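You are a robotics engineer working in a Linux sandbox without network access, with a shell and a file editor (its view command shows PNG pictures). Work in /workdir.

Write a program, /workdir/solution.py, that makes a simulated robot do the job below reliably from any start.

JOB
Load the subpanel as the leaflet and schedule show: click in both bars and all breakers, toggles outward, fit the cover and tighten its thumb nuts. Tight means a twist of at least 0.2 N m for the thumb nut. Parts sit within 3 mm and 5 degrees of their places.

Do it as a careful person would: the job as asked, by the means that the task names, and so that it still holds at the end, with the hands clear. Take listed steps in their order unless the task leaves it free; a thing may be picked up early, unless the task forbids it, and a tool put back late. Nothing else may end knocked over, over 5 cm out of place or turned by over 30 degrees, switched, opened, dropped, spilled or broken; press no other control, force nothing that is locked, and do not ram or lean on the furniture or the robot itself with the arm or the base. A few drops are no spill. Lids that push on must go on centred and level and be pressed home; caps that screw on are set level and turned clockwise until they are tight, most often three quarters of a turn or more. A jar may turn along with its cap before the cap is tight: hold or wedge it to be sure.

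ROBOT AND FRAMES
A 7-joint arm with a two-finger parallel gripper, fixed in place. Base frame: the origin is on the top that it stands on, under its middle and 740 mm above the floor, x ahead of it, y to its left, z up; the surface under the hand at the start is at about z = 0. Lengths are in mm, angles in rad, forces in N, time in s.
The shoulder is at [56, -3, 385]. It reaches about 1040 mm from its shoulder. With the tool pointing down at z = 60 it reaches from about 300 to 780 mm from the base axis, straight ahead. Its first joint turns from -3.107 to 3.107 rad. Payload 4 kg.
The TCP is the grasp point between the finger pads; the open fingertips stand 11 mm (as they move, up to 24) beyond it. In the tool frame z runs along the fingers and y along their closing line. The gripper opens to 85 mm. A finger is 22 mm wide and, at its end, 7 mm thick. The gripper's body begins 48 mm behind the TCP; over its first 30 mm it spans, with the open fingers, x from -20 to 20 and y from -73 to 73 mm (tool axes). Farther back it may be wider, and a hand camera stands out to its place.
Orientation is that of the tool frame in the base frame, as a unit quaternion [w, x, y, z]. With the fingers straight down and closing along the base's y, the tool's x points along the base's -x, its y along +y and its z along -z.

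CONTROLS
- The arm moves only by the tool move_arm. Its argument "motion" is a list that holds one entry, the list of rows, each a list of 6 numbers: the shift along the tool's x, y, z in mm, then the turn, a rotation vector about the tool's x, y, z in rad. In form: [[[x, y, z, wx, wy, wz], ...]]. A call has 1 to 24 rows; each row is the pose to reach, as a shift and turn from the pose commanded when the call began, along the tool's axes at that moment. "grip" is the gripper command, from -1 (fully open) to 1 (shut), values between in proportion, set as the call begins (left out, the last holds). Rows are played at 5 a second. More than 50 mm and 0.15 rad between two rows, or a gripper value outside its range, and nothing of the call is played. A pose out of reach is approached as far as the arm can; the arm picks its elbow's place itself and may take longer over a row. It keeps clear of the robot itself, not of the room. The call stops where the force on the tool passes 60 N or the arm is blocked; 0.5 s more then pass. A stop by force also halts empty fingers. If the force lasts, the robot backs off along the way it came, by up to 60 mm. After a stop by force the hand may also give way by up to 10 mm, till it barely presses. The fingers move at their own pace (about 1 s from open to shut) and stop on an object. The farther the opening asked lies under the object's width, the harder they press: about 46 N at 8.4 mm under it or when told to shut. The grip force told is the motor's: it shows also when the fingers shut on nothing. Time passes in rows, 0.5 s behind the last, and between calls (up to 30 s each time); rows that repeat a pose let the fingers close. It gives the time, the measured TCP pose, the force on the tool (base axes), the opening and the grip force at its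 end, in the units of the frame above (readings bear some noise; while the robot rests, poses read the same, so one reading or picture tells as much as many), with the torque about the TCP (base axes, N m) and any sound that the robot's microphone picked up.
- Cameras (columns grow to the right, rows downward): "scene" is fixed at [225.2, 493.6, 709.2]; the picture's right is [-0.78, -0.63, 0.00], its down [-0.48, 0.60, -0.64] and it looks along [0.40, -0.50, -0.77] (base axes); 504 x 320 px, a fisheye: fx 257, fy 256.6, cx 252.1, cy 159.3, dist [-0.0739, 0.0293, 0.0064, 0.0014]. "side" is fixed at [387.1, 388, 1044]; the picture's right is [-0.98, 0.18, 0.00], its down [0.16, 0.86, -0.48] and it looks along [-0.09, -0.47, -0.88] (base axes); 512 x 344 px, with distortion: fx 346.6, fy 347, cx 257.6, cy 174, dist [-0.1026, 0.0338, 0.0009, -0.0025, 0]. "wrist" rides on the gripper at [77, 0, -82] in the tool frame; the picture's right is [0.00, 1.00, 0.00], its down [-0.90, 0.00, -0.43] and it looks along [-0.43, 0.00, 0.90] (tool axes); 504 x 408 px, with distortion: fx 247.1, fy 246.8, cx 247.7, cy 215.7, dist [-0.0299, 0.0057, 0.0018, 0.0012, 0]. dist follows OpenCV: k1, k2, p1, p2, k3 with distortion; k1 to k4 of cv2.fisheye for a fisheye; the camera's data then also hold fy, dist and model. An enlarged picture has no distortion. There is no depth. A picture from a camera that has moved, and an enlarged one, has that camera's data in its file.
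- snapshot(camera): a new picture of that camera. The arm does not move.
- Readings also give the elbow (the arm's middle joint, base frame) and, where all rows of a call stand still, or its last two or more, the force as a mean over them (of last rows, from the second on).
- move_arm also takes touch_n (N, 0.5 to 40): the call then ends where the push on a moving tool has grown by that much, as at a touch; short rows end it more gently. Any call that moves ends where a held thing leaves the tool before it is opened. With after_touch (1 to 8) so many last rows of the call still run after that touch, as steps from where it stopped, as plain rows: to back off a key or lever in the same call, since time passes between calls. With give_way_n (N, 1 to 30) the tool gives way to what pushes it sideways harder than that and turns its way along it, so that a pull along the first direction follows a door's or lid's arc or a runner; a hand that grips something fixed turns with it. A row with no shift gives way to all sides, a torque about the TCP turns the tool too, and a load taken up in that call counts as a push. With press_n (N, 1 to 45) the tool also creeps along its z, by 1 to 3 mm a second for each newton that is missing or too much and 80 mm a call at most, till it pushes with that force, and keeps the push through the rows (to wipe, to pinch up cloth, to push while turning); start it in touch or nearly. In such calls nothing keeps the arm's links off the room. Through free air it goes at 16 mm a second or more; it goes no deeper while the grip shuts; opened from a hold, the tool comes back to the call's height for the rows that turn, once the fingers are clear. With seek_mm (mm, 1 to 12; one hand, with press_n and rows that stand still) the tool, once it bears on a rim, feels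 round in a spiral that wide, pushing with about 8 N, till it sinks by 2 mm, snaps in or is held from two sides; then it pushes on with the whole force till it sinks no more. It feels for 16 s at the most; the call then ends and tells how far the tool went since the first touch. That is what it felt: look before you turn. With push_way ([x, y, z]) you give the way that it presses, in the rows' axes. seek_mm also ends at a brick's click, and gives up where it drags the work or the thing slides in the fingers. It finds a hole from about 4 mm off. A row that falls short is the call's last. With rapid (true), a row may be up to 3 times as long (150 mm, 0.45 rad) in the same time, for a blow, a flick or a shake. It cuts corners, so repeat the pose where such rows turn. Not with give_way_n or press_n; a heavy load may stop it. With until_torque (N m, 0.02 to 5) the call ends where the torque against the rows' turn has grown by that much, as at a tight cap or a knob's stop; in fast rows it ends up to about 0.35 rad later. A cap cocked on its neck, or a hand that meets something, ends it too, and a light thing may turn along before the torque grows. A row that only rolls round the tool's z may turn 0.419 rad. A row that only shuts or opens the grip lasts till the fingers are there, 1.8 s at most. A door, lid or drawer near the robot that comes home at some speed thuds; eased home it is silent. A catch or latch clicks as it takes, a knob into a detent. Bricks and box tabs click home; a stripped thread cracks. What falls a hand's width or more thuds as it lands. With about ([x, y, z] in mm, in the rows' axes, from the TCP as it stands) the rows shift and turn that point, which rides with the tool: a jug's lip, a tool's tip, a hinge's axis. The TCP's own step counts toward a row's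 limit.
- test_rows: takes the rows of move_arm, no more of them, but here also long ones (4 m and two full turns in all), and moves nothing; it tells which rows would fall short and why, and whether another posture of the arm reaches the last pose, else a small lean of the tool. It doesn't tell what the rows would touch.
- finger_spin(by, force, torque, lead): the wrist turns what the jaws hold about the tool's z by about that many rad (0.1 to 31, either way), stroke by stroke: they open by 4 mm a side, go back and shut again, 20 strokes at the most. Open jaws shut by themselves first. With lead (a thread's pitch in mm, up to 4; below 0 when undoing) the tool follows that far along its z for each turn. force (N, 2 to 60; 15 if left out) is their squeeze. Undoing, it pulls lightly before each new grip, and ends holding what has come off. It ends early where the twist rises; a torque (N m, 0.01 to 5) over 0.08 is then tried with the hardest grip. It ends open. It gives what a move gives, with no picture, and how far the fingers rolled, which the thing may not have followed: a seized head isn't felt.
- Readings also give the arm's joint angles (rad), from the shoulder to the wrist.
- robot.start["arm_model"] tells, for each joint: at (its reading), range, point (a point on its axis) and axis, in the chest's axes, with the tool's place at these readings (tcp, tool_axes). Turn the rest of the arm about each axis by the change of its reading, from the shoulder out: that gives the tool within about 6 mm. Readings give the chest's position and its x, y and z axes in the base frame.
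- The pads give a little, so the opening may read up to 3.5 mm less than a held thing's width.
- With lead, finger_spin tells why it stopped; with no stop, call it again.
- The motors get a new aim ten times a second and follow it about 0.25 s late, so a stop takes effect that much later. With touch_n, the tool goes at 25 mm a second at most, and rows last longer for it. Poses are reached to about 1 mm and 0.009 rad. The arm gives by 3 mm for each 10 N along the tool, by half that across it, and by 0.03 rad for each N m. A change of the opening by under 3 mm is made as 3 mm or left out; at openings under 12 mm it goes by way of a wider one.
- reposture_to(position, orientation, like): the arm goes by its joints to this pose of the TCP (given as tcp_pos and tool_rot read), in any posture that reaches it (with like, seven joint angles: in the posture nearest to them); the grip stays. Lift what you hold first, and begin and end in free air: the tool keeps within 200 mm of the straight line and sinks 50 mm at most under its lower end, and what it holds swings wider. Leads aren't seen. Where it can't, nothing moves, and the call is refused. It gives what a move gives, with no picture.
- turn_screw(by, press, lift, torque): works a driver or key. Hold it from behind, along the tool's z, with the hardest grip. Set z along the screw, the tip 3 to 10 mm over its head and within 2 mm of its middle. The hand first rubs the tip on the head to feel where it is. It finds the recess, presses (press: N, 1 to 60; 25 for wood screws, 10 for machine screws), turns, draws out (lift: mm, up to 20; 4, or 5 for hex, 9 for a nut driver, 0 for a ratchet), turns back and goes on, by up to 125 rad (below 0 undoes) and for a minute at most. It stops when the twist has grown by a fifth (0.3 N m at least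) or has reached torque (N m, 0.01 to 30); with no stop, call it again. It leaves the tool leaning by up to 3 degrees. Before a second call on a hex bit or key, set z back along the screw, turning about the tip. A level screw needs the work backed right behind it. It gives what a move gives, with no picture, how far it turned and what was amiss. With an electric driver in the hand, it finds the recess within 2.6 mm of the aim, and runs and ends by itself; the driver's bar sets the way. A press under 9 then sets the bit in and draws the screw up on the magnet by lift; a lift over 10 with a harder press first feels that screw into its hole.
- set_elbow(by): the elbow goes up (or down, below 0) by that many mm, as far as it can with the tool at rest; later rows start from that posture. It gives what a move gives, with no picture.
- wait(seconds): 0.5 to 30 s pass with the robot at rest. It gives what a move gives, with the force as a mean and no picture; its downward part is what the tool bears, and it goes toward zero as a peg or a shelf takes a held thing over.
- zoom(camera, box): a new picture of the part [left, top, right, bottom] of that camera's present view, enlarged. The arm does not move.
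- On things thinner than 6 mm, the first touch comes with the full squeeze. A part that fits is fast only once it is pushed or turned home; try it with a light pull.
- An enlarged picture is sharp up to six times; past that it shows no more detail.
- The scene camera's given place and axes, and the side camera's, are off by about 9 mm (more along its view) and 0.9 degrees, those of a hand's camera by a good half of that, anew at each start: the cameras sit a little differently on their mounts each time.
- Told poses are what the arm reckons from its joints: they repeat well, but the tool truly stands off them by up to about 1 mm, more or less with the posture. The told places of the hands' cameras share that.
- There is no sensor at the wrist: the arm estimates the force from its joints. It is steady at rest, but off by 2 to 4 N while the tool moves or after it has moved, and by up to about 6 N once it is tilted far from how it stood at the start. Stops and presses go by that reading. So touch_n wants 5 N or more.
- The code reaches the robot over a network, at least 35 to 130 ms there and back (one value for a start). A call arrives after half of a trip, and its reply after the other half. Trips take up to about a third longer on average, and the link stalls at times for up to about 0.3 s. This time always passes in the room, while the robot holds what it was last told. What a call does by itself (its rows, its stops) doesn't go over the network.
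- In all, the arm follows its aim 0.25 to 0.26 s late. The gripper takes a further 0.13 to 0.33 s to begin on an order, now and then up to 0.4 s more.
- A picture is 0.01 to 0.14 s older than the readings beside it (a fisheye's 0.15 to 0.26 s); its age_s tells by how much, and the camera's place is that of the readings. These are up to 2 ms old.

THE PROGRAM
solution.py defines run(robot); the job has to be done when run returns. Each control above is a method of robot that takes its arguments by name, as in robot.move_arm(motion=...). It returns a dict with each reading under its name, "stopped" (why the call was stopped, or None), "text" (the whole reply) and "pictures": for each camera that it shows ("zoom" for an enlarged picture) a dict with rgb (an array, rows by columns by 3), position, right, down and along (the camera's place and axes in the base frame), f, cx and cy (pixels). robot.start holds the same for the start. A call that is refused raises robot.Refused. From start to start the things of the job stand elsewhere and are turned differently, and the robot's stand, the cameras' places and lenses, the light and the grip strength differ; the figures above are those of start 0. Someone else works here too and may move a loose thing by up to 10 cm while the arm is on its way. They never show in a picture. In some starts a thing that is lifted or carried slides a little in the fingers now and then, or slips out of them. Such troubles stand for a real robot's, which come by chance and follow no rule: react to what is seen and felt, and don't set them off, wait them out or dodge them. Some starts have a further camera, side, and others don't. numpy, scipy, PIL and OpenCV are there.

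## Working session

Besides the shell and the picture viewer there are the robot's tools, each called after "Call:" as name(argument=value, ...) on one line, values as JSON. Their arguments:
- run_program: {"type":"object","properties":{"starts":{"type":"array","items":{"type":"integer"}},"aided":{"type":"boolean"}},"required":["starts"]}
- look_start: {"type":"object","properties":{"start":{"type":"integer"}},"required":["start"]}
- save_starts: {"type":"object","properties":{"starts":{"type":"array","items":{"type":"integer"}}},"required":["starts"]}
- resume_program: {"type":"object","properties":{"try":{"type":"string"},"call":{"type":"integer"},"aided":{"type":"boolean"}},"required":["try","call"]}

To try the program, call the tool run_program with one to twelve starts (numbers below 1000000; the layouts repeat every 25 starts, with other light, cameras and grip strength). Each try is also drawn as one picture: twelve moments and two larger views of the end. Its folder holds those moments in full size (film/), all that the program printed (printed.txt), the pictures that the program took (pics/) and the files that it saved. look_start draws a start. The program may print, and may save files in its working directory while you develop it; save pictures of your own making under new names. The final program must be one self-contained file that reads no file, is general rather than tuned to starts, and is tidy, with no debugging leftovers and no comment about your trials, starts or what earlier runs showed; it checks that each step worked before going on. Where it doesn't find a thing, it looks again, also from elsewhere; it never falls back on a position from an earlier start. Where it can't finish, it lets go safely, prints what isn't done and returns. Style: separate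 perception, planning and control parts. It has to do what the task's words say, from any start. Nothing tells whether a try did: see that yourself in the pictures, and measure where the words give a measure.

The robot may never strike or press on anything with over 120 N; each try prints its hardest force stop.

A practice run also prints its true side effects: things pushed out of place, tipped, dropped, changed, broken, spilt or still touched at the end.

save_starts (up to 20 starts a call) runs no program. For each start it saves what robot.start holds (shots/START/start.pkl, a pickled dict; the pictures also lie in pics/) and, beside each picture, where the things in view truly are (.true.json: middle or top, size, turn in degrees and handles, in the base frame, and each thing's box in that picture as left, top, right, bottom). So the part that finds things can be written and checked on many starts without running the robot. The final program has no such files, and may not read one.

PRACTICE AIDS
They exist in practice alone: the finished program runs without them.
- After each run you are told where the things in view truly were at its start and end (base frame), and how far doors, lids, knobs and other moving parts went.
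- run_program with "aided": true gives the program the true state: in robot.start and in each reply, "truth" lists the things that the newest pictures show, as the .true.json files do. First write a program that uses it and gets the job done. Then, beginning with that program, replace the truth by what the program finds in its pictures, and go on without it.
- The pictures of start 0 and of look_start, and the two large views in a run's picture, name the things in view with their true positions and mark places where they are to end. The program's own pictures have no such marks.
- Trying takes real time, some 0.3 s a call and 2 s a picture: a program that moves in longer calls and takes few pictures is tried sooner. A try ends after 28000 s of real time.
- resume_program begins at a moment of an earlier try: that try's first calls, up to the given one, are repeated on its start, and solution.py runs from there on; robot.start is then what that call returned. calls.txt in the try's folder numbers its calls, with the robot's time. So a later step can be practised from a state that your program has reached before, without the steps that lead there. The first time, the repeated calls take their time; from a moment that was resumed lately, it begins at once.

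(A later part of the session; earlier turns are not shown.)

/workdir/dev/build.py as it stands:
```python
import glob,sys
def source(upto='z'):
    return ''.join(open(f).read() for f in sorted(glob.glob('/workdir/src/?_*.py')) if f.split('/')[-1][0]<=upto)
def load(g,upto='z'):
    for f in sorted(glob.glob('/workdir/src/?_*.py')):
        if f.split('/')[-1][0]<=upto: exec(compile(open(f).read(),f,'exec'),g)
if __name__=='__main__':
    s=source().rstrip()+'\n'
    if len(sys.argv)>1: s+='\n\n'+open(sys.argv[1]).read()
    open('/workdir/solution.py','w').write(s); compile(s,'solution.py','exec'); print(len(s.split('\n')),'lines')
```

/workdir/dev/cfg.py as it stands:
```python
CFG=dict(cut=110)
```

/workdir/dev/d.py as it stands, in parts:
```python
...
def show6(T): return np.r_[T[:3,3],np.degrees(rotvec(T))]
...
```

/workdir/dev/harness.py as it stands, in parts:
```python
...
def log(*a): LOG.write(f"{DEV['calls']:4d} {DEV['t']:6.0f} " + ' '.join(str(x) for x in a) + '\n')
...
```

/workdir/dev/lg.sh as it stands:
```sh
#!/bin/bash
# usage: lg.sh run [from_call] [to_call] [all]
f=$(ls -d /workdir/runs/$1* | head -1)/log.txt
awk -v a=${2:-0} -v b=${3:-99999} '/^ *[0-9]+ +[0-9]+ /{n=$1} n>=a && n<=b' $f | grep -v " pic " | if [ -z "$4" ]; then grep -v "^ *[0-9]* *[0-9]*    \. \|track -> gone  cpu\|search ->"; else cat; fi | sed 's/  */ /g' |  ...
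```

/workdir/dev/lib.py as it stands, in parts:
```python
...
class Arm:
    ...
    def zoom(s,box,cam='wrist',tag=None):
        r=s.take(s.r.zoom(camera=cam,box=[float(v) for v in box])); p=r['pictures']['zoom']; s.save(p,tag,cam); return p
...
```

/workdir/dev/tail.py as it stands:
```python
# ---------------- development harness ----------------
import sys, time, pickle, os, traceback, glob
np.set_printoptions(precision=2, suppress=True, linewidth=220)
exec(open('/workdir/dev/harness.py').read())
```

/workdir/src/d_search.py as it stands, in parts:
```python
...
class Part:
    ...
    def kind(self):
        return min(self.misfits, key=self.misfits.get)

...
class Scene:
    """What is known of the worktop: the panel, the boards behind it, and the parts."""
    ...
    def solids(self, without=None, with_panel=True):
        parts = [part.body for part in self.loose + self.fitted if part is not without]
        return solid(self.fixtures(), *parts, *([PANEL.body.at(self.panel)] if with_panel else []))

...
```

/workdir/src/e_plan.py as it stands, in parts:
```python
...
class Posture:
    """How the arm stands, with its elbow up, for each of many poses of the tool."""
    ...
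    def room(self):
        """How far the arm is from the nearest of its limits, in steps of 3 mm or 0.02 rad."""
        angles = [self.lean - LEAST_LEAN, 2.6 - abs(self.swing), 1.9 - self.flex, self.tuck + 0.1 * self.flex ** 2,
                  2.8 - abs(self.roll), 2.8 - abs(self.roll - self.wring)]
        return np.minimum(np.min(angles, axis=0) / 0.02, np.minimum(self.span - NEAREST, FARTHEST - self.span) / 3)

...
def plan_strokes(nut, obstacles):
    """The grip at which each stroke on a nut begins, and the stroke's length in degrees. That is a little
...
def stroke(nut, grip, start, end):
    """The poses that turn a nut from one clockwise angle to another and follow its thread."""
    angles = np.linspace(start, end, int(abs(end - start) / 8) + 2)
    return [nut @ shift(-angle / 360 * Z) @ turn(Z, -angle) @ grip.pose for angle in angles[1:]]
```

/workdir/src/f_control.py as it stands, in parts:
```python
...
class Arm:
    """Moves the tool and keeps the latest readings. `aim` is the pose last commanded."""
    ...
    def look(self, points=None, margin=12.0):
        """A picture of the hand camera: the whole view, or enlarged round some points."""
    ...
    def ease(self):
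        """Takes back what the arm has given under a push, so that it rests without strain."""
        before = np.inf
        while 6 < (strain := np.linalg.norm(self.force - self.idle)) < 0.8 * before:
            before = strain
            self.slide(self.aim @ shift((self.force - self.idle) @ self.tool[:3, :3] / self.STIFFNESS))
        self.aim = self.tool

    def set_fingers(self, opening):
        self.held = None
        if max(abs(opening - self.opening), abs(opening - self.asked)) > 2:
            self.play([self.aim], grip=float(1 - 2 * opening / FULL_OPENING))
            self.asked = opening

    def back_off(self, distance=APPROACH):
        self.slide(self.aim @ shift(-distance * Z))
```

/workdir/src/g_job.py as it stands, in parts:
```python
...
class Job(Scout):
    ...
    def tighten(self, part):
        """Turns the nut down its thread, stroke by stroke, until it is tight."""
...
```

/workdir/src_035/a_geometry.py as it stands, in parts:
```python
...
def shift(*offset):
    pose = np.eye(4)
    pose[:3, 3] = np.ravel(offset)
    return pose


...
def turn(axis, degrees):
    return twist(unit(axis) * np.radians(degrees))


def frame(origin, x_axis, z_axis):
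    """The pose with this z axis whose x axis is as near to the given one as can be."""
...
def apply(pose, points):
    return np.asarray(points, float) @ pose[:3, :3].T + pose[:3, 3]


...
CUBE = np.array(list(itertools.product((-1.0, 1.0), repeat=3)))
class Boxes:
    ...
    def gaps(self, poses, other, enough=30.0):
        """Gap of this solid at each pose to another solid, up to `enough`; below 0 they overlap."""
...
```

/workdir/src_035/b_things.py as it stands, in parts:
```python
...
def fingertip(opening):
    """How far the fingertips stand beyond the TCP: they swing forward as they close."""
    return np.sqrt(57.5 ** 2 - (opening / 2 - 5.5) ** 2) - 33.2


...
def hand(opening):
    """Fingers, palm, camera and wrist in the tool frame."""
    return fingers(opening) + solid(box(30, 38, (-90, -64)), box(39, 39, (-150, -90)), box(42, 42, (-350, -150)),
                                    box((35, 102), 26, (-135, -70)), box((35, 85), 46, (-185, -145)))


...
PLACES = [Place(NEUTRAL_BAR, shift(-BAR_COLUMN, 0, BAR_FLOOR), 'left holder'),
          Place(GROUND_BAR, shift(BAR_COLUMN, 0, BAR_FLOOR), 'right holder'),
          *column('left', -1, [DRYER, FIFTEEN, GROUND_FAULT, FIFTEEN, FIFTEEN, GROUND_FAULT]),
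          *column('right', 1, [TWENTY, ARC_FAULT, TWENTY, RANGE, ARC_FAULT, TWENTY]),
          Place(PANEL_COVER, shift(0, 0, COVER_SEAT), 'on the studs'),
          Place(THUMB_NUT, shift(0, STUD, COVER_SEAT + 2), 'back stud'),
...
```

View /workdir/tmp/m.png

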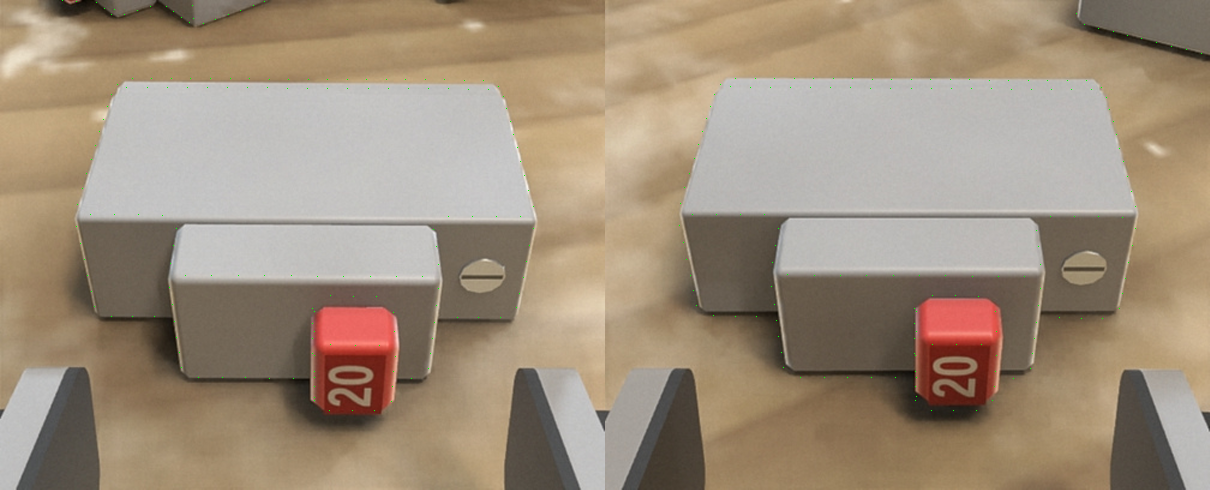

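```bash
cd /workdir && ls runs/036_start301/pics | sort -n | awk -F_ '{print $1}' | uniq | tr '\n' ' '; ls runs/036_start301/pics | sort -n | tail -6; ls pics | head
```

```text
000 003 006 008 010 013 016 020 024 028 031 034 037 041 044 048 051 054 056 060 062 065 067 069 076 078 080 083 085 087 090 092 094 098 101 102 105 110 119 129 138 150 151 153 155 160 171 181 190 206 207 212 222 236 237 241 253 256 257 259 266 274 284 293 303 317 318 323 335 346 357 360 361 366 373 380 389 395 404 415 416 420 429 436 443 454 455 457 458 461 462 464 465 468 470 472 474 476 479 481 485 487 489 492 494 497 499 502 505 508 510 513 514 519 535 536 539 548 555 562 575 576 579 588 596 603 615 616 619 628 636 644 658 659 663 673 680 689 696 704 717 718 723 731 740 748 762 763 766 775 782 792 807 808 811 818 825 833 839 851 853 854 857 865 871 881 894 895 899 906 916 924 930 940 954 955 958 965 976 977 980 987 993 1120 1121 1123 1130 1136 1123_zoom.json
1123_zoom.png
1130_zoom.json
1130_zoom.png
1136_zoom.json
1136_zoom.png
```

```bash
cd /workdir && python - <<'EOF'
import cv2,numpy as np
d='runs/036_start301/'
ims=[cv2.imread(d+f'pics/{n}_zoom.png') for n in (1123,1130,1136)]
print([i.shape for i in ims])
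cv2.imwrite('tmp/m.png',np.hstack(ims))
EOF
cat runs/036_start301/pics/1136_zoom.json; grep -h -A14 "===== 16" runs/035_start102/log.txt | cut -c1-200 | head -5; dev/lg.sh 035_start102 2>/dev/null | tail -2; grep -n "===== 16" runs/035_start*/log.txt | head -3
```

```text
[(408, 504, 3), (408, 504, 3), (408, 504, 3)]
{"position": [289.6, 58.5, 145.7], "right": [-0.0138, -0.9999, 0.0], "down": [-0.566, 0.0078, 0.8244], "along": [-0.8243, 0.0114, -0.5661], "f": 379.0, "cx": 250.6, "cy": 159.6, "age_s": 0.104}1042   1835 fill ===== 16 thumb nut front stud
1042   1835 inspect <thumb nut [465  10   7] +z s=0.42 g=0.5>
1043   1836    . 3 p [420.6  33.  167. ] F [-0.1  2.3 -1. ] Tz -0.44 op 37.2 q [ 0.9  0.6  0.8  2.4 -1.1  0.2  0.3] el 735 stops so far: 1, the hardest at 60 N
1044   1841    . set_elbow by=300 p [420.4  33.6 166.4] F [-0.3  1.6 -1.1] Tz -0.08 op 37.2 q [ 0.4  0.5  0.2  2.3  0.8  0.2 -1.6] el 759 OOR row 1 stops so far: 1, the hardest at 60 N
1045   1841    pic wide
1203 2114 twist -> True len=130 od=False z=100.3 cpu=0.0
1206 2120 PRINT step 16 t=2120 real=2680
runs/035_start101/log.txt:1242: 852   1632 fill ===== 16 thumb nut front stud
runs/035_start102/log.txt:1504:1042   1835 fill ===== 16 thumb nut front stud
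runs/035_start203/log.txt:1193: 818   1526 fill ===== 16 thumb nut front stud
```

View /workdir/tmp/m.png

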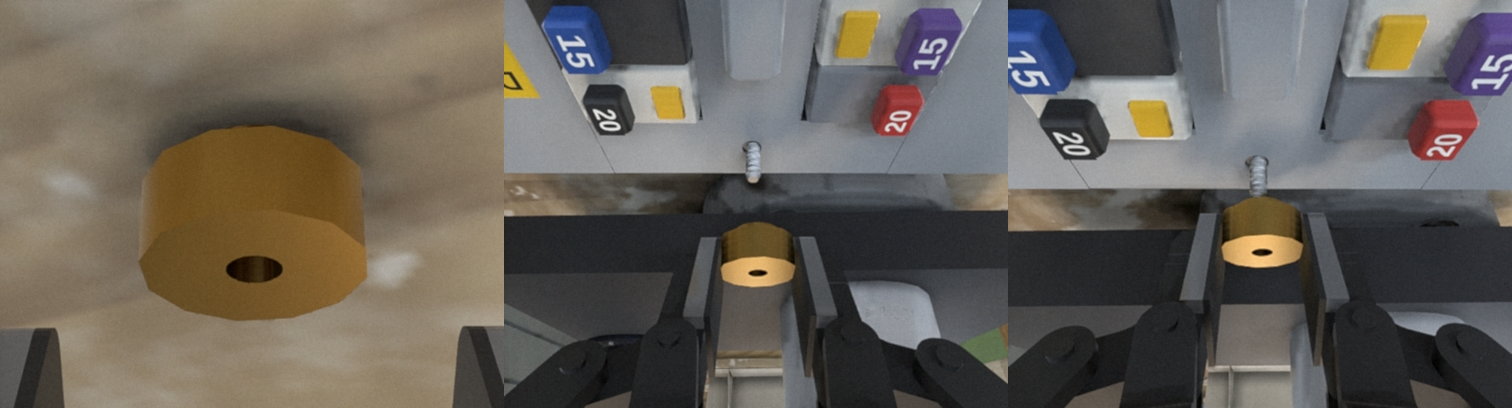

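```bash
cd /workdir && cat > dev/probe_tail.py <<'EOF'


def run(robot):
    print(robot.start['text'])
    robot.start['pictures'] = robot.snapshot(camera='wrist')['pictures']
    arm = Arm(robot)
    spot = apply(arm.tool, (fingertip(25) - 7) * Z) + 15 * CUBE
    arm.look(spot, 30)
    print(robot.wait(seconds=0.5)['text'])
    arm.idle = np.zeros(3); arm.ease(); print(arm.tool[:3, 3], arm.force)
    arm.look(spot, 30)
    arm.set_fingers(37)
    arm.look(spot, 30)
    arm.back_off()
    arm.look(spot, 30)
EOF
python dev/build.py dev/probe_tail.py
```

```text
2123 lines
```

Call:
resume_program(try="036_start301", call=1075)

```text
start 301: the program ran to its end; ended at 1901 s after 8 calls; force stops 0; side effects: none; picture: runs/037_start301/film.png
truly, at the start (base frame, mm): subpanel middle [283.0, 60.0, 42.0], turned -91.0 degrees; panel cover middle [187.0, -303.0, 9.0], turned -116.0 degrees; neutral bar middle [472.0, -81.0, 7.0], turned 0.0 degrees; ground bar middle [672.0, -261.0, 7.0], turned 152.0 degrees; dryer breaker middle [309.0, 483.0, 25.0], turned 42.0 degrees; fifteen amp breaker middle [363.0, 352.0, 12.0], turned 92.0 degrees; ground fault breaker middle [81.0, 314.0, 12.0], turned 136.0 degrees; fifteen amp breaker middle [492.0, 176.0, 12.0], turned -88.0 degrees; fifteen amp breaker middle [186.0, 522.0, 12.0], turned 74.0 degrees; ground fault breaker middle [480.0, 373.0, 12.0], turned 79.0 degrees; twenty amp breaker middle [468.0, 268.0, 12.0], turned 9.0 degrees; arc fault breaker middle [224.0, 362.0, 12.0], turned -45.0 degrees; twenty amp breaker middle [432.0, 500.0, 12.0], turned 106.0 degrees; range breaker middle [324.0, 592.0, 25.0], turned -22.0 degrees; arc fault breaker middle [228.0, 258.0, 12.0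], turned 9.0 degrees; twenty amp breaker middle [488.0, 61.0, 12.0], turned 138.0 degrees
truly, at the end (base frame, mm): subpanel middle [281.0, 60.0, 42.0], turned -91.0 degrees; panel cover middle [282.0, 60.0, 75.0], turned -91.0 degrees; neutral bar middle [283.0, 173.0, 47.0], turned 89.0 degrees; ground bar middle [279.0, -53.0, 47.0], turned -92.0 degrees; dryer breaker middle [345.0, 100.0, 48.0], turned -91.0 degrees; fifteen amp breaker middle [307.0, 101.0, 48.0], turned -91.0 degrees; ground fault breaker middle [206.0, 103.0, 48.0], turned -92.0 degrees; fifteen amp breaker middle [231.0, 102.0, 48.0], turned -91.0 degrees; fifteen amp breaker middle [257.0, 102.0, 48.0], turned -91.0 degrees; ground fault breaker middle [282.0, 101.0, 48.0], turned -91.0 degrees; twenty amp breaker middle [306.0, 18.0, 48.0], turned -91.0 degrees; arc fault breaker middle [230.0, 19.0, 48.0], turned -91.0 degrees; twenty amp breaker middle [357.0, 17.0, 48.0], turned -91.0 degrees; range breaker middle [268.0, 18.0, 48.0], turned -91.0 degrees; arc fault breaker middle [331.0, 17.0, 48.0], turned -91.0 degrees; twenty amp breaker middle [204.0, 20.0, 48.0], turned -91.0 degrees
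time: 1897.3
tcp_pos: [184.8, 61.8, 103.7]
tool_rot: [0.002, 0.965, -0.007, -0.262]
ft_force: [-0.1, -0.3, 2.2]
mean force: [0.48, -0.01, 6.52]
torque: [0.12, 0.07, 0.04]
opening: 24.8
finger_force: 45.2
joint angles: [-0.01, 0.81, -0.298, 2.379, 0.178, 0.504, -0.45]
elbow: [362.9, -9.1, 676.0]
joints allow a turn about the tool's z of: [4.538, -5.061]
the tool went since the first touch: [2.4, 1.2, -10.1]
chest position: [0.1, -0.1, 384.7]
chest axes: [[1.0, 0.0, 0.0], [0.0, 1.0, 0.0], [0.0, 0.0, 1.0]]
stopped in row 5: it sank and bears again, or is held from two sides; the commanded pose is now the measured one
time: 1898.5
tcp_pos: [184.8, 61.8, 103.7]
tool_rot: [0.002, 0.965, -0.007, -0.262]
ft_force: [0.0, 0.0, 1.4]
mean force: [-0.02, -0.05, 1.57]
torque: [0.14, 0.05, 0.05]
opening: 24.8
finger_force: 45.4
joint angles: [-0.01, 0.81, -0.298, 2.379, 0.18, 0.504, -0.45]
elbow: [362.9, -9.1, 676.0]
chest position: [0.1, -0.1, 384.7]
chest axes: [[1.0, 0.0, 0.0], [0.0, 1.0, 0.0], [0.0, 0.0, 1.0]]
[184.8  61.8 103.7] [-0.1 -0.3  2.2]
```

```bash
cd /workdir && cat > dev/x_tight.py <<'EOF'
def _run(robot):
    robot.start['pictures'] = robot.snapshot(camera='wrist')['pictures']
    job = Job(Arm(robot)); arm = job.arm
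    job.scene = sc = Scene(np.zeros(3)); sc.panel = shift(281.3, 60, 0) @ turn(Z, -91)
    sc.fitted = [Part(p.kind.model, sc.panel @ p.pose, 1, {p.kind: 0}) for p in PLACES]
    part = sc.fitted[-1]
    job.nut = frame(apply(arm.tool, (fingertip(25) - 7) * Z) * (X + Y) + 68 * Z, X, Z)
    job.nut[:2, 3] = 174.6, 61.8
    arm.idle = arm.force; arm.set_fingers(37); arm.back_off()
    job.tighten(part)
EOF
echo "CFG=dict(cut=110,extra='/workdir/dev/x_tight.py')" > dev/cfg.py; python dev/build.py dev/tail.py
cat > tmp/t.py <<'EOF'
import sys; sys.path.insert(0,'/workdir/dev')
from d import *
sc = Scene(np.zeros(3)); sc.panel = shift(281.3, 60, 0) @ turn(Z, -91)
sc.fitted = [Part(p.kind.model, sc.panel @ p.pose, 1, {p.kind: 0}) for p in PLACES]
nut=shift(174.6,61.8,68); obs=sc.solids(without=sc.fitted[-1])
g,L=plan_strokes(nut,obs); print(L,show6(g.pose),g.drawback)
T=np.array(stroke(nut,g,0,L)); P=Posture(T)
for k in range(0,len(T),2): print(T[k][:3,3],f'room={P.room[k]:.1f} span={P.span[k]:.0f} lean={P.lean[k]:.2f} flex={P.flex[k]:.2f} tuck={P.tuck[k]:.2f} roll={P.roll[k]:.2f} wring={P.wring[k]:.2f} swing={P.swing[k]:.2f}',hand(25).gaps(T[k],obs),hand(37).gaps(T[k],obs))
EOF
python tmp/t.py
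```

```text
2112 lines
130 [ -1.16   6.59  31.86  96.62 115.14 -30.46] 0.0
[174.33  68.49  99.84] room=6.3 span=270 lean=0.84 flex=0.48 tuck=0.39 roll=0.43 wring=0.57 swing=1.16 [5.98] [6.85]
[176.1   68.32  99.8 ] room=12.7 span=289 lean=0.84 flex=0.54 tuck=0.47 roll=0.34 wring=0.39 swing=1.00 [5.94] [6.81]
[177.77  67.7   99.76] room=17.4 span=303 lean=0.83 flex=0.58 tuck=0.53 roll=0.24 wring=0.25 swing=0.84 [5.89] [6.76]
[179.21  66.65  99.72] room=20.4 span=312 lean=0.83 flex=0.61 tuck=0.57 roll=0.13 wring=0.13 swing=0.68 [5.85] [5.27]
[180.33  65.26  99.67] room=21.6 span=316 lean=0.83 flex=0.62 tuck=0.58 roll=0.02 wring=0.02 swing=0.52 [5.81] [3.13]
[181.04  63.63  99.63] room=21.1 span=314 lean=0.83 flex=0.61 tuck=0.57 roll=-0.09 wring=-0.09 swing=0.37 [5.77] [6.64]
[181.29  61.87  99.59] room=18.7 span=307 lean=0.83 flex=0.59 tuck=0.55 roll=-0.20 wring=-0.21 swing=0.21 [5.72] [6.59]
[181.07  60.1   99.55] room=14.6 span=295 lean=0.84 flex=0.55 tuck=0.50 roll=-0.30 wring=-0.34 swing=0.05 [5.68] [6.55]
[180.4   58.45  99.5 ] room=8.9 span=278 lean=0.84 flex=0.50 tuck=0.42 roll=-0.40 wring=-0.50 swing=-0.11 [5.64] [4.06]
```

Call:
resume_program(try="036_start301", call=1075)

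```text
start 301: the program ran to its end; ended at 2208 s after 217 calls; force stops 0; side effects: none; picture: runs/038_start301/film.png
truly, at the start (base frame, mm): subpanel middle [283.0, 60.0, 42.0], turned -91.0 degrees; panel cover middle [187.0, -303.0, 9.0], turned -116.0 degrees; neutral bar middle [472.0, -81.0, 7.0], turned 0.0 degrees; ground bar middle [672.0, -261.0, 7.0], turned 152.0 degrees; dryer breaker middle [309.0, 483.0, 25.0], turned 42.0 degrees; fifteen amp breaker middle [363.0, 352.0, 12.0], turned 92.0 degrees; ground fault breaker middle [81.0, 314.0, 12.0], turned 136.0 degrees; fifteen amp breaker middle [492.0, 176.0, 12.0], turned -88.0 degrees; fifteen amp breaker middle [186.0, 522.0, 12.0], turned 74.0 degrees; ground fault breaker middle [480.0, 373.0, 12.0], turned 79.0 degrees; twenty amp breaker middle [468.0, 268.0, 12.0], turned 9.0 degrees; arc fault breaker middle [224.0, 362.0, 12.0], turned -45.0 degrees; twenty amp breaker middle [432.0, 500.0, 12.0], turned 106.0 degrees; range breaker middle [324.0, 592.0, 25.0], turned -22.0 degrees; arc fault breaker middle [228.0, 258.0, 12.0], turned 9.0 degrees; twenty amp breaker middle [488.0, 61.0, 12.0], turned 138.0 degrees
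truly, at the end (base frame, mm): subpanel middle [281.0, 60.0, 42.0], turned -91.0 degrees; panel cover middle [283.0, 60.0, 75.0], turned -91.0 degrees; dryer breaker middle [346.0, 100.0, 48.0], turned -91.0 degrees; fifteen amp breaker middle [308.0, 101.0, 48.0], turned -91.0 degrees; ground fault breaker middle [206.0, 103.0, 48.0], turned -92.0 degrees; fifteen amp breaker middle [231.0, 102.0, 48.0], turned -91.0 degrees; fifteen amp breaker middle [257.0, 102.0, 48.0], turned -91.0 degrees; ground fault breaker middle [282.0, 101.0, 48.0], turned -91.0 degrees; twenty amp breaker middle [306.0, 18.0, 48.0], turned -91.0 degrees; arc fault breaker middle [230.0, 19.0, 48.0], turned -91.0 degrees; twenty amp breaker middle [357.0, 17.0, 48.0], turned -91.0 degrees; range breaker middle [268.0, 18.0, 48.0], turned -91.0 degrees; arc fault breaker middle [331.0, 17.0, 48.0], turned -91.0 degrees; twenty amp breaker middle [204.0, 20.0, 48.0], turned -91.0 degrees; thumb nut middle [388.0, 57.0, 75.0], turned 11.0 degrees; thumb nut middle [174.0, 62.0, 76.0], turned 84.0 degrees
step None t=2208 real=604
```

```bash
cd /workdir && head -40 runs/038_start301/log.txt | cut -c1-210; tail -14 runs/038_start301/log.txt | cut -c1-200; sed -n 1076,1104p runs/036_start301/calls.txt | awk '{printf "%s:%.1f:%s ", $1,$2-t,$4; t=$2}'
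```

```text
   1      0    pic wide
   2   1899    . 1 grip=0.13 p [184.8  61.8 103.7] F [0.3 0.1 1.2] Tz 0.04 op 37.1 q [-0.   0.8 -0.3  2.4  0.2  0.5 -0.4] el 676
   3   1900    . 3 p [202.7  62.1 134. ] F [-0.1 -0.4 -0.8] Tz -0.07 op 37.1 q [-0.1  0.7 -0.3  2.3  0.1  0.7 -0.4] el 704
   4   1905    . 23 p [169.9  87.6 128.6] F [ 0.8 -0.8  0.1] Tz -0.31 op 37.1 q [ 0.9  0.8 -0.5  2.4  0.8  0.8 -0.4] el 678
   5   1907    . set_elbow by=300 p [170.   87.6 128.8] F [ 0.3  0.1 -0.4] Tz -0.3 op 37.1 q [ 1.2  0.7 -0.2  2.4  0.6  0.6 -0.2] el 694 OOR row 1
   6   1908    . 3 p [173.8  68.6 105.6] F [-0.6  1.6  0.1] Tz 0.02 op 37.1 q [ 1.2  0.8 -0.1  2.5  0.7  0.5 -0.3] el 668
   7   1909    . 1 grip=1.0 p [173.1  68.2 106. ] F [-2.3  1.6  0. ] Tz 0.02 op 26.3 q [ 1.2  0.8 -0.1  2.5  0.7  0.5 -0.3] el 669
   8   1913    . 17 until_torque=0.3 p [180.3  58.2 105.5] F [ 0.6 -1.1  0.6] Tz 0.12 op 24.8 q [-0.2  0.8 -0.2  2.4 -0.3  0.5 -0.1] el 669
   8   1913 twist -> False len=130 od=False z=105.5 cpu=0.0
   9   1914    . 1 grip=0.13 p [180.3  58.3 105.5] F [ 0.6  0.2 -0.7] Tz 0.1 op 36.7 q [-0.2  0.8 -0.2  2.4 -0.3  0.5 -0.1] el 669
  10   1918    . 17 p [173.2  69.  106. ] F [ 1.3 -0.2  0. ] Tz -0.54 op 36.7 q [ 1.2  0.8 -0.1  2.5  0.7  0.5 -0.2] el 669
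  11   1919    . 1 p [173.4  68.8 106.1] F [ 1.3 -0.2  0. ] Tz -0.5 op 36.7 q [ 1.2  0.8 -0.1  2.5  0.7  0.5 -0.2] el 669
  12   1921    . 1 grip=1.0 p [173.   68.9 106.2] F [-0.6  0.3  0.4] Tz -0.57 op 24.8 q [ 1.2  0.8 -0.1  2.5  0.7  0.5 -0.2] el 669
  13   1924    . 17 until_torque=0.3 p [179.7  66.5 105.9] F [0.7 0.7 0.7] Tz -0.15 op 24.8 q [ 0.5  0.8 -0.1  2.3  0.2  0.6 -0.1] el 672 stopped in row 8: the torque grew by the amount asked; the commanded pos
  14   1925    . 2 p [180.   65.9 105.7] F [ 0.1 -0.9  0.4] Tz -0.09 op 24.8 q [ 0.5  0.8 -0.1  2.3  0.2  0.6 -0.1] el 672
  15   1926    . 2 p [180.6  65.1 105.9] F [-0.5 -0.3  2.8] Tz -0.07 op 24.8 q [ 0.4  0.8 -0.1  2.3  0.1  0.6 -0.1] el 672
  16   1926    . 2 p [181.   64.2 105.9] F [-0.2 -0.1  2.1] Tz -0.12 op 24.8 q [ 0.3  0.8 -0.1  2.3  0.1  0.6 -0.1] el 672
  17   1927    . 2 p [181.4  63.3 105.6] F [0.3 1.1 3.1] Tz 0.0 op 24.8 q [ 0.2  0.8 -0.1  2.3  0.   0.6 -0.1] el 671
  18   1928    . 2 p [181.4  62.5 105.5] F [0.9 1.2 3.5] Tz 0.13 op 24.8 q [ 0.2  0.8 -0.1  2.3 -0.   0.6 -0.1] el 672
  19   1929    . 2 p [181.5  61.5 105.7] F [0.4 1.  3.7] Tz -0.12 op 24.8 q [ 0.1  0.8 -0.1  2.3 -0.1  0.6 -0.1] el 672
  20   1930    . 2 p [181.4  60.6 105.7] F [0.2 0.2 4.1] Tz -0.03 op 24.8 q [ 0.   0.8 -0.1  2.3 -0.1  0.6 -0.1] el 671
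  21   1931    . 2 p [181.1  59.6 105.9] F [-0.9 -0.3  3.4] Tz 0.07 op 24.8 q [-0.1  0.8 -0.1  2.4 -0.2  0.5 -0.1] el 671
  22   1932    . 2 until_torque=0.3 p [180.4  58.  105.5] F [ 0.8 -1.3  3.3] Tz 0.15 op 24.8 q [-0.2  0.8 -0.1  2.4 -0.3  0.5 -0.1] el 669
  22   1932 twist -> False len=130 od=False z=105.5 cpu=0.0
  23   1933    . 1 grip=0.13 p [179.9  58.8 104.2] F [-0.4 -0.6  0.3] Tz 0.01 op 36.7 q [-0.2  0.8 -0.2  2.4 -0.3  0.5 -0.1] el 668
  24   1937    . 17 p [173.   68.7 104.4] F [-0.3 -0.1 -0.1] Tz -0.52 op 36.7 q [ 1.2  0.8 -0.   2.5  0.7  0.5 -0.2] el 667
  25   1938    . 1 p [172.7  68.5 104.5] F [-0.2 -0.3 -0.1] Tz -0.52 op 36.7 q [ 1.2  0.8 -0.   2.5  0.7  0.5 -0.2] el 667
  26   1939    . 1 p [173.8  68.4 105.6] F [-0.3 -0.3 -0.3] Tz -0.46 op 36.7 q [ 1.2  0.8 -0.   2.5  0.7  0.5 -0.2] el 668
  27   1940    . 1 grip=1.0 p [172.9  68.1 105.6] F [-2.2 -0.5  0.5] Tz -0.47 op 24.8 q [ 1.2  0.8 -0.   2.5  0.7  0.5 -0.2] el 668
  28   1943    . 17 until_torque=0.3 p [179.4  65.6 105.4] F [-2.2 -0.6  0.4] Tz -0.06 op 24.8 q [ 0.5  0.8 -0.1  2.3  0.2  0.6 -0.1] el 671 stopped in row 9: the torque grew by the amount asked; the commanded 
  29   1944    . 2 p [179.8  64.8 105.4] F [-3.7  1.6  0.6] Tz -0.19 op 24.8 q [ 0.4  0.8 -0.1  2.3  0.1  0.6 -0.1] el 671
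  30   1945    . 2 p [180.1  64.1 105.5] F [-3.2  1.9  0.8] Tz -0.12 op 24.8 q [ 0.3  0.8 -0.1  2.3  0.1  0.6 -0.1] el 671
  31   1946    . 2 p [180.4  63.3 105.5] F [-4.1 -0.1  4.5] Tz -0.18 op 24.8 q [ 0.3  0.8 -0.1  2.3  0.   0.6 -0.1] el 671
  32   1947    . 2 p [180.7  62.5 105.3] F [-2.2 -0.8  4.1] Tz -0.18 op 24.8 q [ 0.2  0.8 -0.1  2.3 -0.   0.6 -0.1] el 671
  33   1948    . 2 p [180.5  61.6 105.2] F [-2.6 -1.3  4.3] Tz -0.06 op 24.8 q [ 0.1  0.8 -0.1  2.3 -0.1  0.6 -0.1] el 671
  34   1948    . 2 p [180.5  60.8 105.3] F [-4.1  0.1  3.5] Tz 0.05 op 24.8 q [ 0.   0.8 -0.1  2.3 -0.1  0.6 -0.1] el 671
  35   1950    . 2 p [180.4  59.8 105.2] F [-3.6  2.1  3. ] Tz -0.08 op 24.8 q [-0.1  0.8 -0.1  2.4 -0.2  0.5 -0.1] el 670
  36   1951    . 2 p [180.1  59.2 105.3] F [-4.  -1.6  3.1] Tz -0.02 op 24.8 q [-0.2  0.8 -0.1  2.4 -0.3  0.5 -0.1] el 670
  36   1951 twist -> False len=130 od=False z=105.3 cpu=0.0
  37   1952    . 1 grip=0.13 p [180.1  59.1 105.3] F [-0.6 -0.7  0.6] Tz -0.05 op 36.7 q [-0.2  0.8 -0.1  2.4 -0.3  0.5 -0.1] el 670
 206   2190 twist -> False len=130 od=False z=100.2 cpu=0.0
 207   2192    . 1 grip=0.13 p [179.9  58.6 100.1] F [-0.9  0.2  1. ] Tz -0.04 op 36.7 q [-0.2  0.8 -0.1  2.4 -0.3  0.5 -0.1] el 663
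 208   2196    . 17 p [174.6  67.6 100.6] F [ 2.  -0.1 -0.8] Tz -0.47 op 36.7 q [ 1.2  0.9  0.   2.5  0.7  0.5 -0.2] el 662
 209   2197    . 1 p [174.5  68.9 100.6] F [ 1.8 -0.5 -0.9] Tz -0.5 op 36.7 q [ 1.2  0.8 -0.   2.5  0.7  0.5 -0.2] el 663
 210   2198    . 1 p [173.6  68.2  99.6] F [ 2.3 -0.7 -1.1] Tz -0.47 op 36.7 q [ 1.2  0.8  0.   2.5  0.7  0.4 -0.2] el 663
 211   2199    . 1 grip=1.0 p [173.4  68.3  99.6] F [ 1.2 -0.9 -0.7] Tz -0.45 op 24.8 q [ 1.2  0.8  0.   2.5  0.7  0.4 -0.2] el 663
 212   2201    . 17 until_torque=0.3 p [176.3  68.3  99.7] F [-1.9 -0.1  0.3] Tz -0.47 op 24.8 q [ 0.9  0.8 -0.1  2.4  0.4  0.6 -0.1] el 665 stopped in row 5: the torque grew by the amount asked; the 
 213   2202    . 2 p [177.3  68.   99.7] F [-3.6  1.7  0.4] Tz 0.33 op 25.2 q [ 0.8  0.8 -0.1  2.3  0.4  0.6 -0.1] el 667
 214   2204    . 3 p [178.   66.9  99.7] F [-4.1  2.5 -3.6] Tz -0.13 op 25.6 q [ 0.7  0.8 -0.1  2.3  0.3  0.6 -0.1] el 666
 215   2205    . 2 p [177.8  65.9  99.8] F [-3.4 -0.6 -4.3] Tz 0.15 op 26.3 q [ 0.6  0.8 -0.1  2.3  0.3  0.6 -0.1] el 666
 215   2205 twist -> True len=130 od=False z=99.8 cpu=0.0
 216   2207    . 1 grip=0.13 p [177.5  65.8  98.8] F [ 0.6  0.5 -0.4] Tz -0.33 op 37.1 q [ 0.6  0.8 -0.1  2.3  0.3  0.6 -0.1] el 665
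 217   2208    . 3 p [192.5  82.  129.2] F [ 0.2 -1.1 -1.9] Tz -0.35 op 37.1 q [ 0.6  0.8 -0.1  2.3  0.2  0.8 -0.1] el 692
 217   2208 PRINT step None t=2208 real=604
1076:1898.5:move_arm 1077:1.1:move_arm 1078:5.1:move_arm 1079:1.5:set_elbow 1080:1.1:move_arm 1081:1.4:move_arm 1082:3.9:move_arm 1083:1.6:move_arm 1084:3.9:move_arm 1085:0.8:move_arm 1086:1.3:move_arm 1087:3.3:move_arm 1088:1.1:move_arm 1089:1.0:move_arm 1090:0.9:move_arm 1091:1.0:move_arm 1092:0.9:move_arm 1093:1.0:move_arm 1094:0.9:move_arm 1095:1.0:move_arm 1096:1.5:move_arm 1097:4.0:move_arm 1098:0.7:move_arm 1099:0.8:move_arm 1100:1.7:move_arm 1101:1.9:move_arm 1102:1.1:move_arm 1103:2.8:move_arm 
```

```bash
cd /workdir && cat > dev/probe_tail.py <<'EOF'


def run(robot):
    print(' | '.join(l for l in robot.start['text'].split('\n') if not l.startswith(('chest', 'joints allow'))))
    robot.zoom(camera='wrist', box=[126, 150, 378, 354])
EOF
python dev/build.py dev/probe_tail.py
```

```text
2113 lines
```

Call:
resume_program(try="036_start301", call=1081)

```text
start 301: the program ran to its end; ended at 1909 s after 1 calls; force stops 0; side effects: sub nut1 is still touched; picture: runs/039_start301/film.png
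truly, at the start (base frame, mm): subpanel middle [283.0, 60.0, 42.0], turned -91.0 degrees; panel cover middle [187.0, -303.0, 9.0], turned -116.0 degrees; neutral bar middle [472.0, -81.0, 7.0], turned 0.0 degrees; ground bar middle [672.0, -261.0, 7.0], turned 152.0 degrees; dryer breaker middle [309.0, 483.0, 25.0], turned 42.0 degrees; fifteen amp breaker middle [363.0, 352.0, 12.0], turned 92.0 degrees; ground fault breaker middle [81.0, 314.0, 12.0], turned 136.0 degrees; fifteen amp breaker middle [492.0, 176.0, 12.0], turned -88.0 degrees; fifteen amp breaker middle [186.0, 522.0, 12.0], turned 74.0 degrees; ground fault breaker middle [480.0, 373.0, 12.0], turned 79.0 degrees; twenty amp breaker middle [468.0, 268.0, 12.0], turned 9.0 degrees; arc fault breaker middle [224.0, 362.0, 12.0], turned -45.0 degrees; twenty amp breaker middle [432.0, 500.0, 12.0], turned 106.0 degrees; range breaker middle [324.0, 592.0, 25.0], turned -22.0 degrees; arc fault breaker middle [228.0, 258.0, 12.0], turned 9.0 degrees; twenty amp breaker middle [488.0, 61.0, 12.0], turned 138.0 degrees
truly, at the end (base frame, mm): subpanel middle [281.0, 60.0, 42.0], turned -91.0 degrees; panel cover middle [282.0, 60.0, 75.0], turned -91.0 degrees; dryer breaker middle [345.0, 100.0, 48.0], turned -91.0 degrees; fifteen amp breaker middle [307.0, 101.0, 48.0], turned -91.0 degrees; ground fault breaker middle [206.0, 103.0, 48.0], turned -92.0 degrees; fifteen amp breaker middle [231.0, 102.0, 48.0], turned -91.0 degrees; fifteen amp breaker middle [257.0, 102.0, 48.0], turned -91.0 degrees; ground fault breaker middle [282.0, 101.0, 48.0], turned -91.0 degrees; twenty amp breaker middle [306.0, 18.0, 48.0], turned -91.0 degrees; arc fault breaker middle [230.0, 19.0, 48.0],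 turned -91.0 degrees; twenty amp breaker middle [357.0, 17.0, 48.0], turned -91.0 degrees; range breaker middle [268.0, 18.0, 48.0], turned -91.0 degrees; arc fault breaker middle [331.0, 17.0, 48.0], turned -91.0 degrees; twenty amp breaker middle [204.0, 20.0, 48.0], turned -91.0 degrees; thumb nut middle [388.0, 57.0, 76.0], turned 11.0 degrees; thumb nut middle [174.0, 62.0, 82.0], turned 115.0 degrees
time: 1908.7 | tcp_pos: [173.3, 67.6, 106.3] | tool_rot: [0.229, 0.615, 0.728, -0.196] | ft_force: [-4.8, 1.0, 0.2] | mean force: [-3.0, 1.01, 0.04] | torque: [-0.2, 0.22, -0.38] | opening: 25.9 | finger_force: 45.2 | joint angles: [1.185, 0.829, -0.061, 2.478, 0.716, 0.501, -0.244] | elbow: [181.9, 284.9, 669.0]
```

Call:
resume_program(try="036_start301", call=1086)

```text
start 301: the program ran to its end; ended at 1920 s after 1 calls; force stops 0; side effects: sub nut1 is still touched; picture: runs/040_start301/film.png
truly, at the start (base frame, mm): subpanel middle [283.0, 60.0, 42.0], turned -91.0 degrees; panel cover middle [187.0, -303.0, 9.0], turned -116.0 degrees; neutral bar middle [472.0, -81.0, 7.0], turned 0.0 degrees; ground bar middle [672.0, -261.0, 7.0], turned 152.0 degrees; dryer breaker middle [309.0, 483.0, 25.0], turned 42.0 degrees; fifteen amp breaker middle [363.0, 352.0, 12.0], turned 92.0 degrees; ground fault breaker middle [81.0, 314.0, 12.0], turned 136.0 degrees; fifteen amp breaker middle [492.0, 176.0, 12.0], turned -88.0 degrees; fifteen amp breaker middle [186.0, 522.0, 12.0], turned 74.0 degrees; ground fault breaker middle [480.0, 373.0, 12.0], turned 79.0 degrees; twenty amp breaker middle [468.0, 268.0, 12.0], turned 9.0 degrees; arc fault breaker middle [224.0, 362.0, 12.0], turned -45.0 degrees; twenty amp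 breaker middle [432.0, 500.0, 12.0], turned 106.0 degrees; range breaker middle [324.0, 592.0, 25.0], turned -22.0 degrees; arc fault breaker middle [228.0, 258.0, 12.0], turned 9.0 degrees; twenty amp breaker middle [488.0, 61.0, 12.0], turned 138.0 degrees
truly, at the end (base frame, mm): subpanel middle [281.0, 60.0, 42.0], turned -91.0 degrees; panel cover middle [282.0, 60.0, 75.0], turned -91.0 degrees; dryer breaker middle [345.0, 100.0, 48.0], turned -91.0 degrees; fifteen amp breaker middle [307.0, 101.0, 48.0], turned -91.0 degrees; ground fault breaker middle [206.0, 103.0, 48.0], turned -92.0 degrees; fifteen amp breaker middle [231.0, 102.0, 48.0], turned -91.0 degrees; fifteen amp breaker middle [257.0, 102.0, 48.0], turned -91.0 degrees; ground fault breaker middle [282.0, 101.0, 48.0], turned -91.0 degrees; twenty amp breaker middle [306.0, 18.0, 48.0], turned -91.0 degrees; arc fault breaker middle [230.0, 19.0, 48.0], turned -91.0 degrees; twenty amp breaker middle [357.0, 17.0, 48.0], turned -91.0 degrees; range breaker middle [268.0, 18.0, 48.0], turned -91.0 degrees; arc fault breaker middle [331.0, 17.0, 48.0], turned -91.0 degrees; twenty amp breaker middle [204.0, 20.0, 48.0], turned -91.0 degrees; thumb nut middle [388.0, 57.0, 76.0], turned 11.0 degrees; thumb nut middle [174.0, 62.0, 81.0], turned 32.0 degrees
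time: 1920.2 | tcp_pos: [173.4, 66.9, 106.2] | tool_rot: [0.231, 0.612, 0.731, -0.195] | ft_force: [-3.8, -2.0, 1.1] | mean force: [-0.86, -1.43, 0.81] | torque: [0.21, 0.34, -0.53] | opening: 24.8 | finger_force: 45.2 | joint angles: [1.201, 0.831, -0.049, 2.484, 0.716, 0.492, -0.239] | elbow: [177.9, 287.9, 669.0]
```

```bash
cd /workdir; ls runs | tail -3; tail -8 solution.py
```

```text
038_start301
039_start301
040_start301
        job.stand_clear()




def run(robot):
    print(' | '.join(l for l in robot.start['text'].split('\n') if not l.startswith(('chest', 'joints allow'))))
    robot.zoom(camera='wrist', box=[126, 150, 378, 354])
```

Call:
resume_program(try="036_start301", call=1095)

```text
start 301: the program ran to its end; ended at 1931 s after 1 calls; force stops 0; side effects: sub nut1 is still touched; picture: runs/041_start301/film.png
truly, at the start (base frame, mm): subpanel middle [283.0, 60.0, 42.0], turned -91.0 degrees; panel cover middle [187.0, -303.0, 9.0], turned -116.0 degrees; neutral bar middle [472.0, -81.0, 7.0], turned 0.0 degrees; ground bar middle [672.0, -261.0, 7.0], turned 152.0 degrees; dryer breaker middle [309.0, 483.0, 25.0], turned 42.0 degrees; fifteen amp breaker middle [363.0, 352.0, 12.0], turned 92.0 degrees; ground fault breaker middle [81.0, 314.0, 12.0], turned 136.0 degrees; fifteen amp breaker middle [492.0, 176.0, 12.0], turned -88.0 degrees; fifteen amp breaker middle [186.0, 522.0, 12.0], turned 74.0 degrees; ground fault breaker middle [480.0, 373.0, 12.0], turned 79.0 degrees; twenty amp breaker middle [468.0, 268.0, 12.0], turned 9.0 degrees; arc fault breaker middle [224.0, 362.0, 12.0], turned -45.0 degrees; twenty amp breaker middle [432.0, 500.0, 12.0], turned 106.0 degrees; range breaker middle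 [324.0, 592.0, 25.0], turned -22.0 degrees; arc fault breaker middle [228.0, 258.0, 12.0], turned 9.0 degrees; twenty amp breaker middle [488.0, 61.0, 12.0], turned 138.0 degrees
truly, at the end (base frame, mm): subpanel middle [286.0, 60.0, 42.0], turned -91.0 degrees; panel cover middle [287.0, 60.0, 75.0], turned -92.0 degrees; dryer breaker middle [350.0, 100.0, 48.0], turned -91.0 degrees; fifteen amp breaker middle [312.0, 101.0, 48.0], turned -91.0 degrees; ground fault breaker middle [211.0, 103.0, 48.0], turned -92.0 degrees; fifteen amp breaker middle [236.0, 103.0, 48.0], turned -91.0 degrees; fifteen amp breaker middle [261.0, 102.0, 48.0], turned -91.0 degrees; ground fault breaker middle [287.0, 102.0, 48.0], turned -91.0 degrees; twenty amp breaker middle [310.0, 18.0, 48.0], turned -91.0 degrees; arc fault breaker middle [234.0, 20.0, 48.0], turned -91.0 degrees; twenty amp breaker middle [361.0, 17.0, 48.0], turned -91.0 degrees; range breaker middle [272.0, 19.0, 48.0], turned -91.0 degrees; arc fault breaker middle [336.0, 17.0, 48.0], turned -92.0 degrees; twenty amp breaker middle [209.0, 20.0, 48.0], turned -91.0 degrees; thumb nut middle [393.0, 58.0, 75.0], turned 11.0 degrees; thumb nut middle [179.0, 63.0, 81.0], turned -97.0 degrees
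time: 1931.3 | tcp_pos: [183.9, 59.6, 105.8] | tool_rot: [-0.081, 0.921, -0.245, -0.291] | ft_force: [-22.8, -5.4, 5.9] | torque: [-0.02, 0.33, 0.08] | opening: 24.8 | finger_force: 45.3 | joint angles: [-0.22, 0.831, -0.143, 2.407, -0.3, 0.494, -0.119] | elbow: [361.0, -73.0, 669.1]
```

```bash
cd /workdir && cat runs/035_*/log.txt | grep -o "el [0-9]* .*" | sed 's/^el [0-9]* //; s/stops so far.*//; s/[-0-9.]\+/N/g' | cut -c1-170 | sort | uniq -c | sort -rn | head -30; grep -h "press_n" runs/035_start101/log.txt | head -3 | cut -c1-260; grep -h -A3 "press_n=32" runs/035_start101/log.txt | head -8 | cut -c1-200
```

```text
    855 
    711 OOR row N
    385 stopped in row N: touch
    155 heard: snap
     49 OOR row N 
     41 stopped in row N: the torque grew by the amount asked; the commanded pose is now the measured one
     28 the tool went since the first touch: [N, N, N] stopped in row N: it sank and bears again, or is held from two sides; the commanded pose is now the measured one
     14 heard: snap 
     12 stopped in row N: the held thing left the tool; the commanded pose is now the measured one
      6 the tool went since the first touch: [N, N, N]
      4 the tool went since the first touch: [N, N, N] 
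      3 the tool went since the first touch: [N, N, N] heard: snap stopped in row N: it sank and bears again, or is held from two sides; the commanded pose is now the measured on
      2 the tool went since the first touch: [N, N, N] heard: pop stopped in row N: it sank and bears again, or is held from two sides; the commanded pose is now the measured one
      2 heard: pop
      1 heard: thud stopped in row N: the held thing left the tool; the commanded pose is now the measured one
      1 OOR row N (row N: joint N at its end (N is at the shoulder); short by N mm and N rad)
 123    291    . 5 press_n=32 push_way= p [293.9 172.5  71.1] F [-2.3 -0.2 31.7] Tz -0.01 op 14.0 q [ 0.2  0.9 -0.2  1.9 -0.   0.8 -0.4] el 632 heard: snap
 186    402    . 5 press_n=32 push_way= p [284.6 -52.8  69. ] F [-2.9 -1.  29.9] Tz 0.06 op 14.0 q [-0.1  0.8  0.1  2.3 -0.1  0.3  0.3] el 681 heard: snap
 214    455    . 5 press_n=32 push_way= p [356.7 100.3  84.4] F [-4.8 -3.5 31.1] Tz -0.2 op 42.0 q [ 0.3  0.9  0.2  1.8 -0.3  1.   0.1] el 636 heard: snap
 123    291    . 5 press_n=32 push_way= p [293.9 172.5  71.1] F [-2.3 -0.2 31.7] Tz -0.01 op 14.0 q [ 0.2  0.9 -0.2  1.9 -0.   0.8 -0.4] el 632 heard: snap
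 123    291 let_go snaps=1 pops=0
 124    292    . 1 p [293.9 172.5  71.1] F [-4.   0.9  6. ] Tz 0.01 op 14.0 q [ 0.2  0.9 -0.2  1.9 -0.   0.8 -0.4] el 632
 125    293    . 1 p [293.9 172.5  71.1] F [-3.5  1.3 -1.9] Tz 0.01 op 14.0 q [ 0.2  0.9 -0.2  1.9 -0.   0.8 -0.4] el 633
--
 186    402    . 5 press_n=32 push_way= p [284.6 -52.8  69. ] F [-2.9 -1.  29.9] Tz 0.06 op 14.0 q [-0.1  0.8  0.1  2.3 -0.1  0.3  0.3] el 681 heard: snap
 186    402 let_go snaps=2 pops=0
 187    403    . 1 p [284.6 -52.8  69. ] F [-3.2 -0.1  1.4] Tz 0.04 op 14.0 q [-0.1  0.8  0.1  2.3 -0.1  0.3  0.3] el 682
```

```bash
cd /workdir && cat > dev/x_tight.py <<'EOF'
def _run(robot):
    robot.start['pictures'] = robot.snapshot(camera='wrist')['pictures']
    job = Job(Arm(robot)); arm = job.arm
    job.scene = sc = Scene(np.zeros(3)); sc.panel = shift(281.3, 60, 0) @ turn(Z, -91)
    sc.fitted = [Part(p.kind.model, sc.panel @ p.pose, 1, {p.kind: 0}) for p in PLACES]
    part = sc.fitted[-1]
    job.nut = shift(*CFG['nut'], 68)
    arm.idle = arm.force; arm.set_fingers(37); arm.back_off()
    tw = Job.twist; n = [0]
    def twist(self, *a):
        n[0] += 1; log('NUT', self.nut[:3, 3])
        if n[0] > CFG['strokes']: raise KeyError('enough')
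        return tw(self, *a)
    Job.twist = twist
    with suppress(KeyError): job.tighten(part)
EOF
echo "CFG=dict(cut=110,extra='/workdir/dev/x_tight.py',nut=(175.6,60.6),strokes=4)" > dev/cfg.py; python dev/build.py dev/tail.py
```

```text
2112 lines
```

Call:
resume_program(try="036_start301", call=1075)

```text
start 301: the program ran to its end; ended at 1983 s after 61 calls; force stops 0; side effects: none; picture: runs/042_start301/film.png
truly, at the start (base frame, mm): subpanel middle [283.0, 60.0, 42.0], turned -91.0 degrees; panel cover middle [187.0, -303.0, 9.0], turned -116.0 degrees; neutral bar middle [472.0, -81.0, 7.0], turned 0.0 degrees; ground bar middle [672.0, -261.0, 7.0], turned 152.0 degrees; dryer breaker middle [309.0, 483.0, 25.0], turned 42.0 degrees; fifteen amp breaker middle [363.0, 352.0, 12.0], turned 92.0 degrees; ground fault breaker middle [81.0, 314.0, 12.0], turned 136.0 degrees; fifteen amp breaker middle [492.0, 176.0, 12.0], turned -88.0 degrees; fifteen amp breaker middle [186.0, 522.0, 12.0], turned 74.0 degrees; ground fault breaker middle [480.0, 373.0, 12.0], turned 79.0 degrees; twenty amp breaker middle [468.0, 268.0, 12.0], turned 9.0 degrees; arc fault breaker middle [224.0, 362.0, 12.0], turned -45.0 degrees; twenty amp breaker middle [432.0, 500.0, 12.0], turned 106.0 degrees; range breaker middle [324.0, 592.0, 25.0], turned -22.0 degrees; arc fault breaker middle [228.0, 258.0, 12.0], turned 9.0 degrees; twenty amp breaker middle [488.0, 61.0, 12.0], turned 138.0 degrees
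truly, at the end (base frame, mm): subpanel middle [282.0, 59.0, 42.0], turned -91.0 degrees; panel cover middle [283.0, 59.0, 75.0], turned -91.0 degrees; dryer breaker middle [346.0, 100.0, 48.0], turned -91.0 degrees; fifteen amp breaker middle [308.0, 100.0, 48.0], turned -91.0 degrees; ground fault breaker middle [206.0, 102.0, 48.0], turned -91.0 degrees; fifteen amp breaker middle [232.0, 102.0, 48.0], turned -91.0 degrees; fifteen amp breaker middle [257.0, 101.0, 48.0], turned -91.0 degrees; ground fault breaker middle [282.0, 101.0, 48.0], turned -91.0 degrees; twenty amp breaker middle [306.0, 17.0, 48.0], turned -91.0 degrees; arc fault breaker middle [230.0, 19.0, 48.0], turned -91.0 degrees; twenty amp breaker middle [357.0, 16.0, 48.0], turned -91.0 degrees; range breaker middle [268.0, 18.0, 48.0], turned -91.0 degrees; arc fault breaker middle [332.0, 17.0, 48.0], turned -91.0 degrees; twenty amp breaker middle [205.0, 19.0, 48.0], turned -91.0 degrees; thumb nut middle [389.0, 57.0, 76.0], turned 11.0 degrees; thumb nut middle [175.0, 61.0, 81.0], turned 122.0 degrees
step None t=1983 real=188
```

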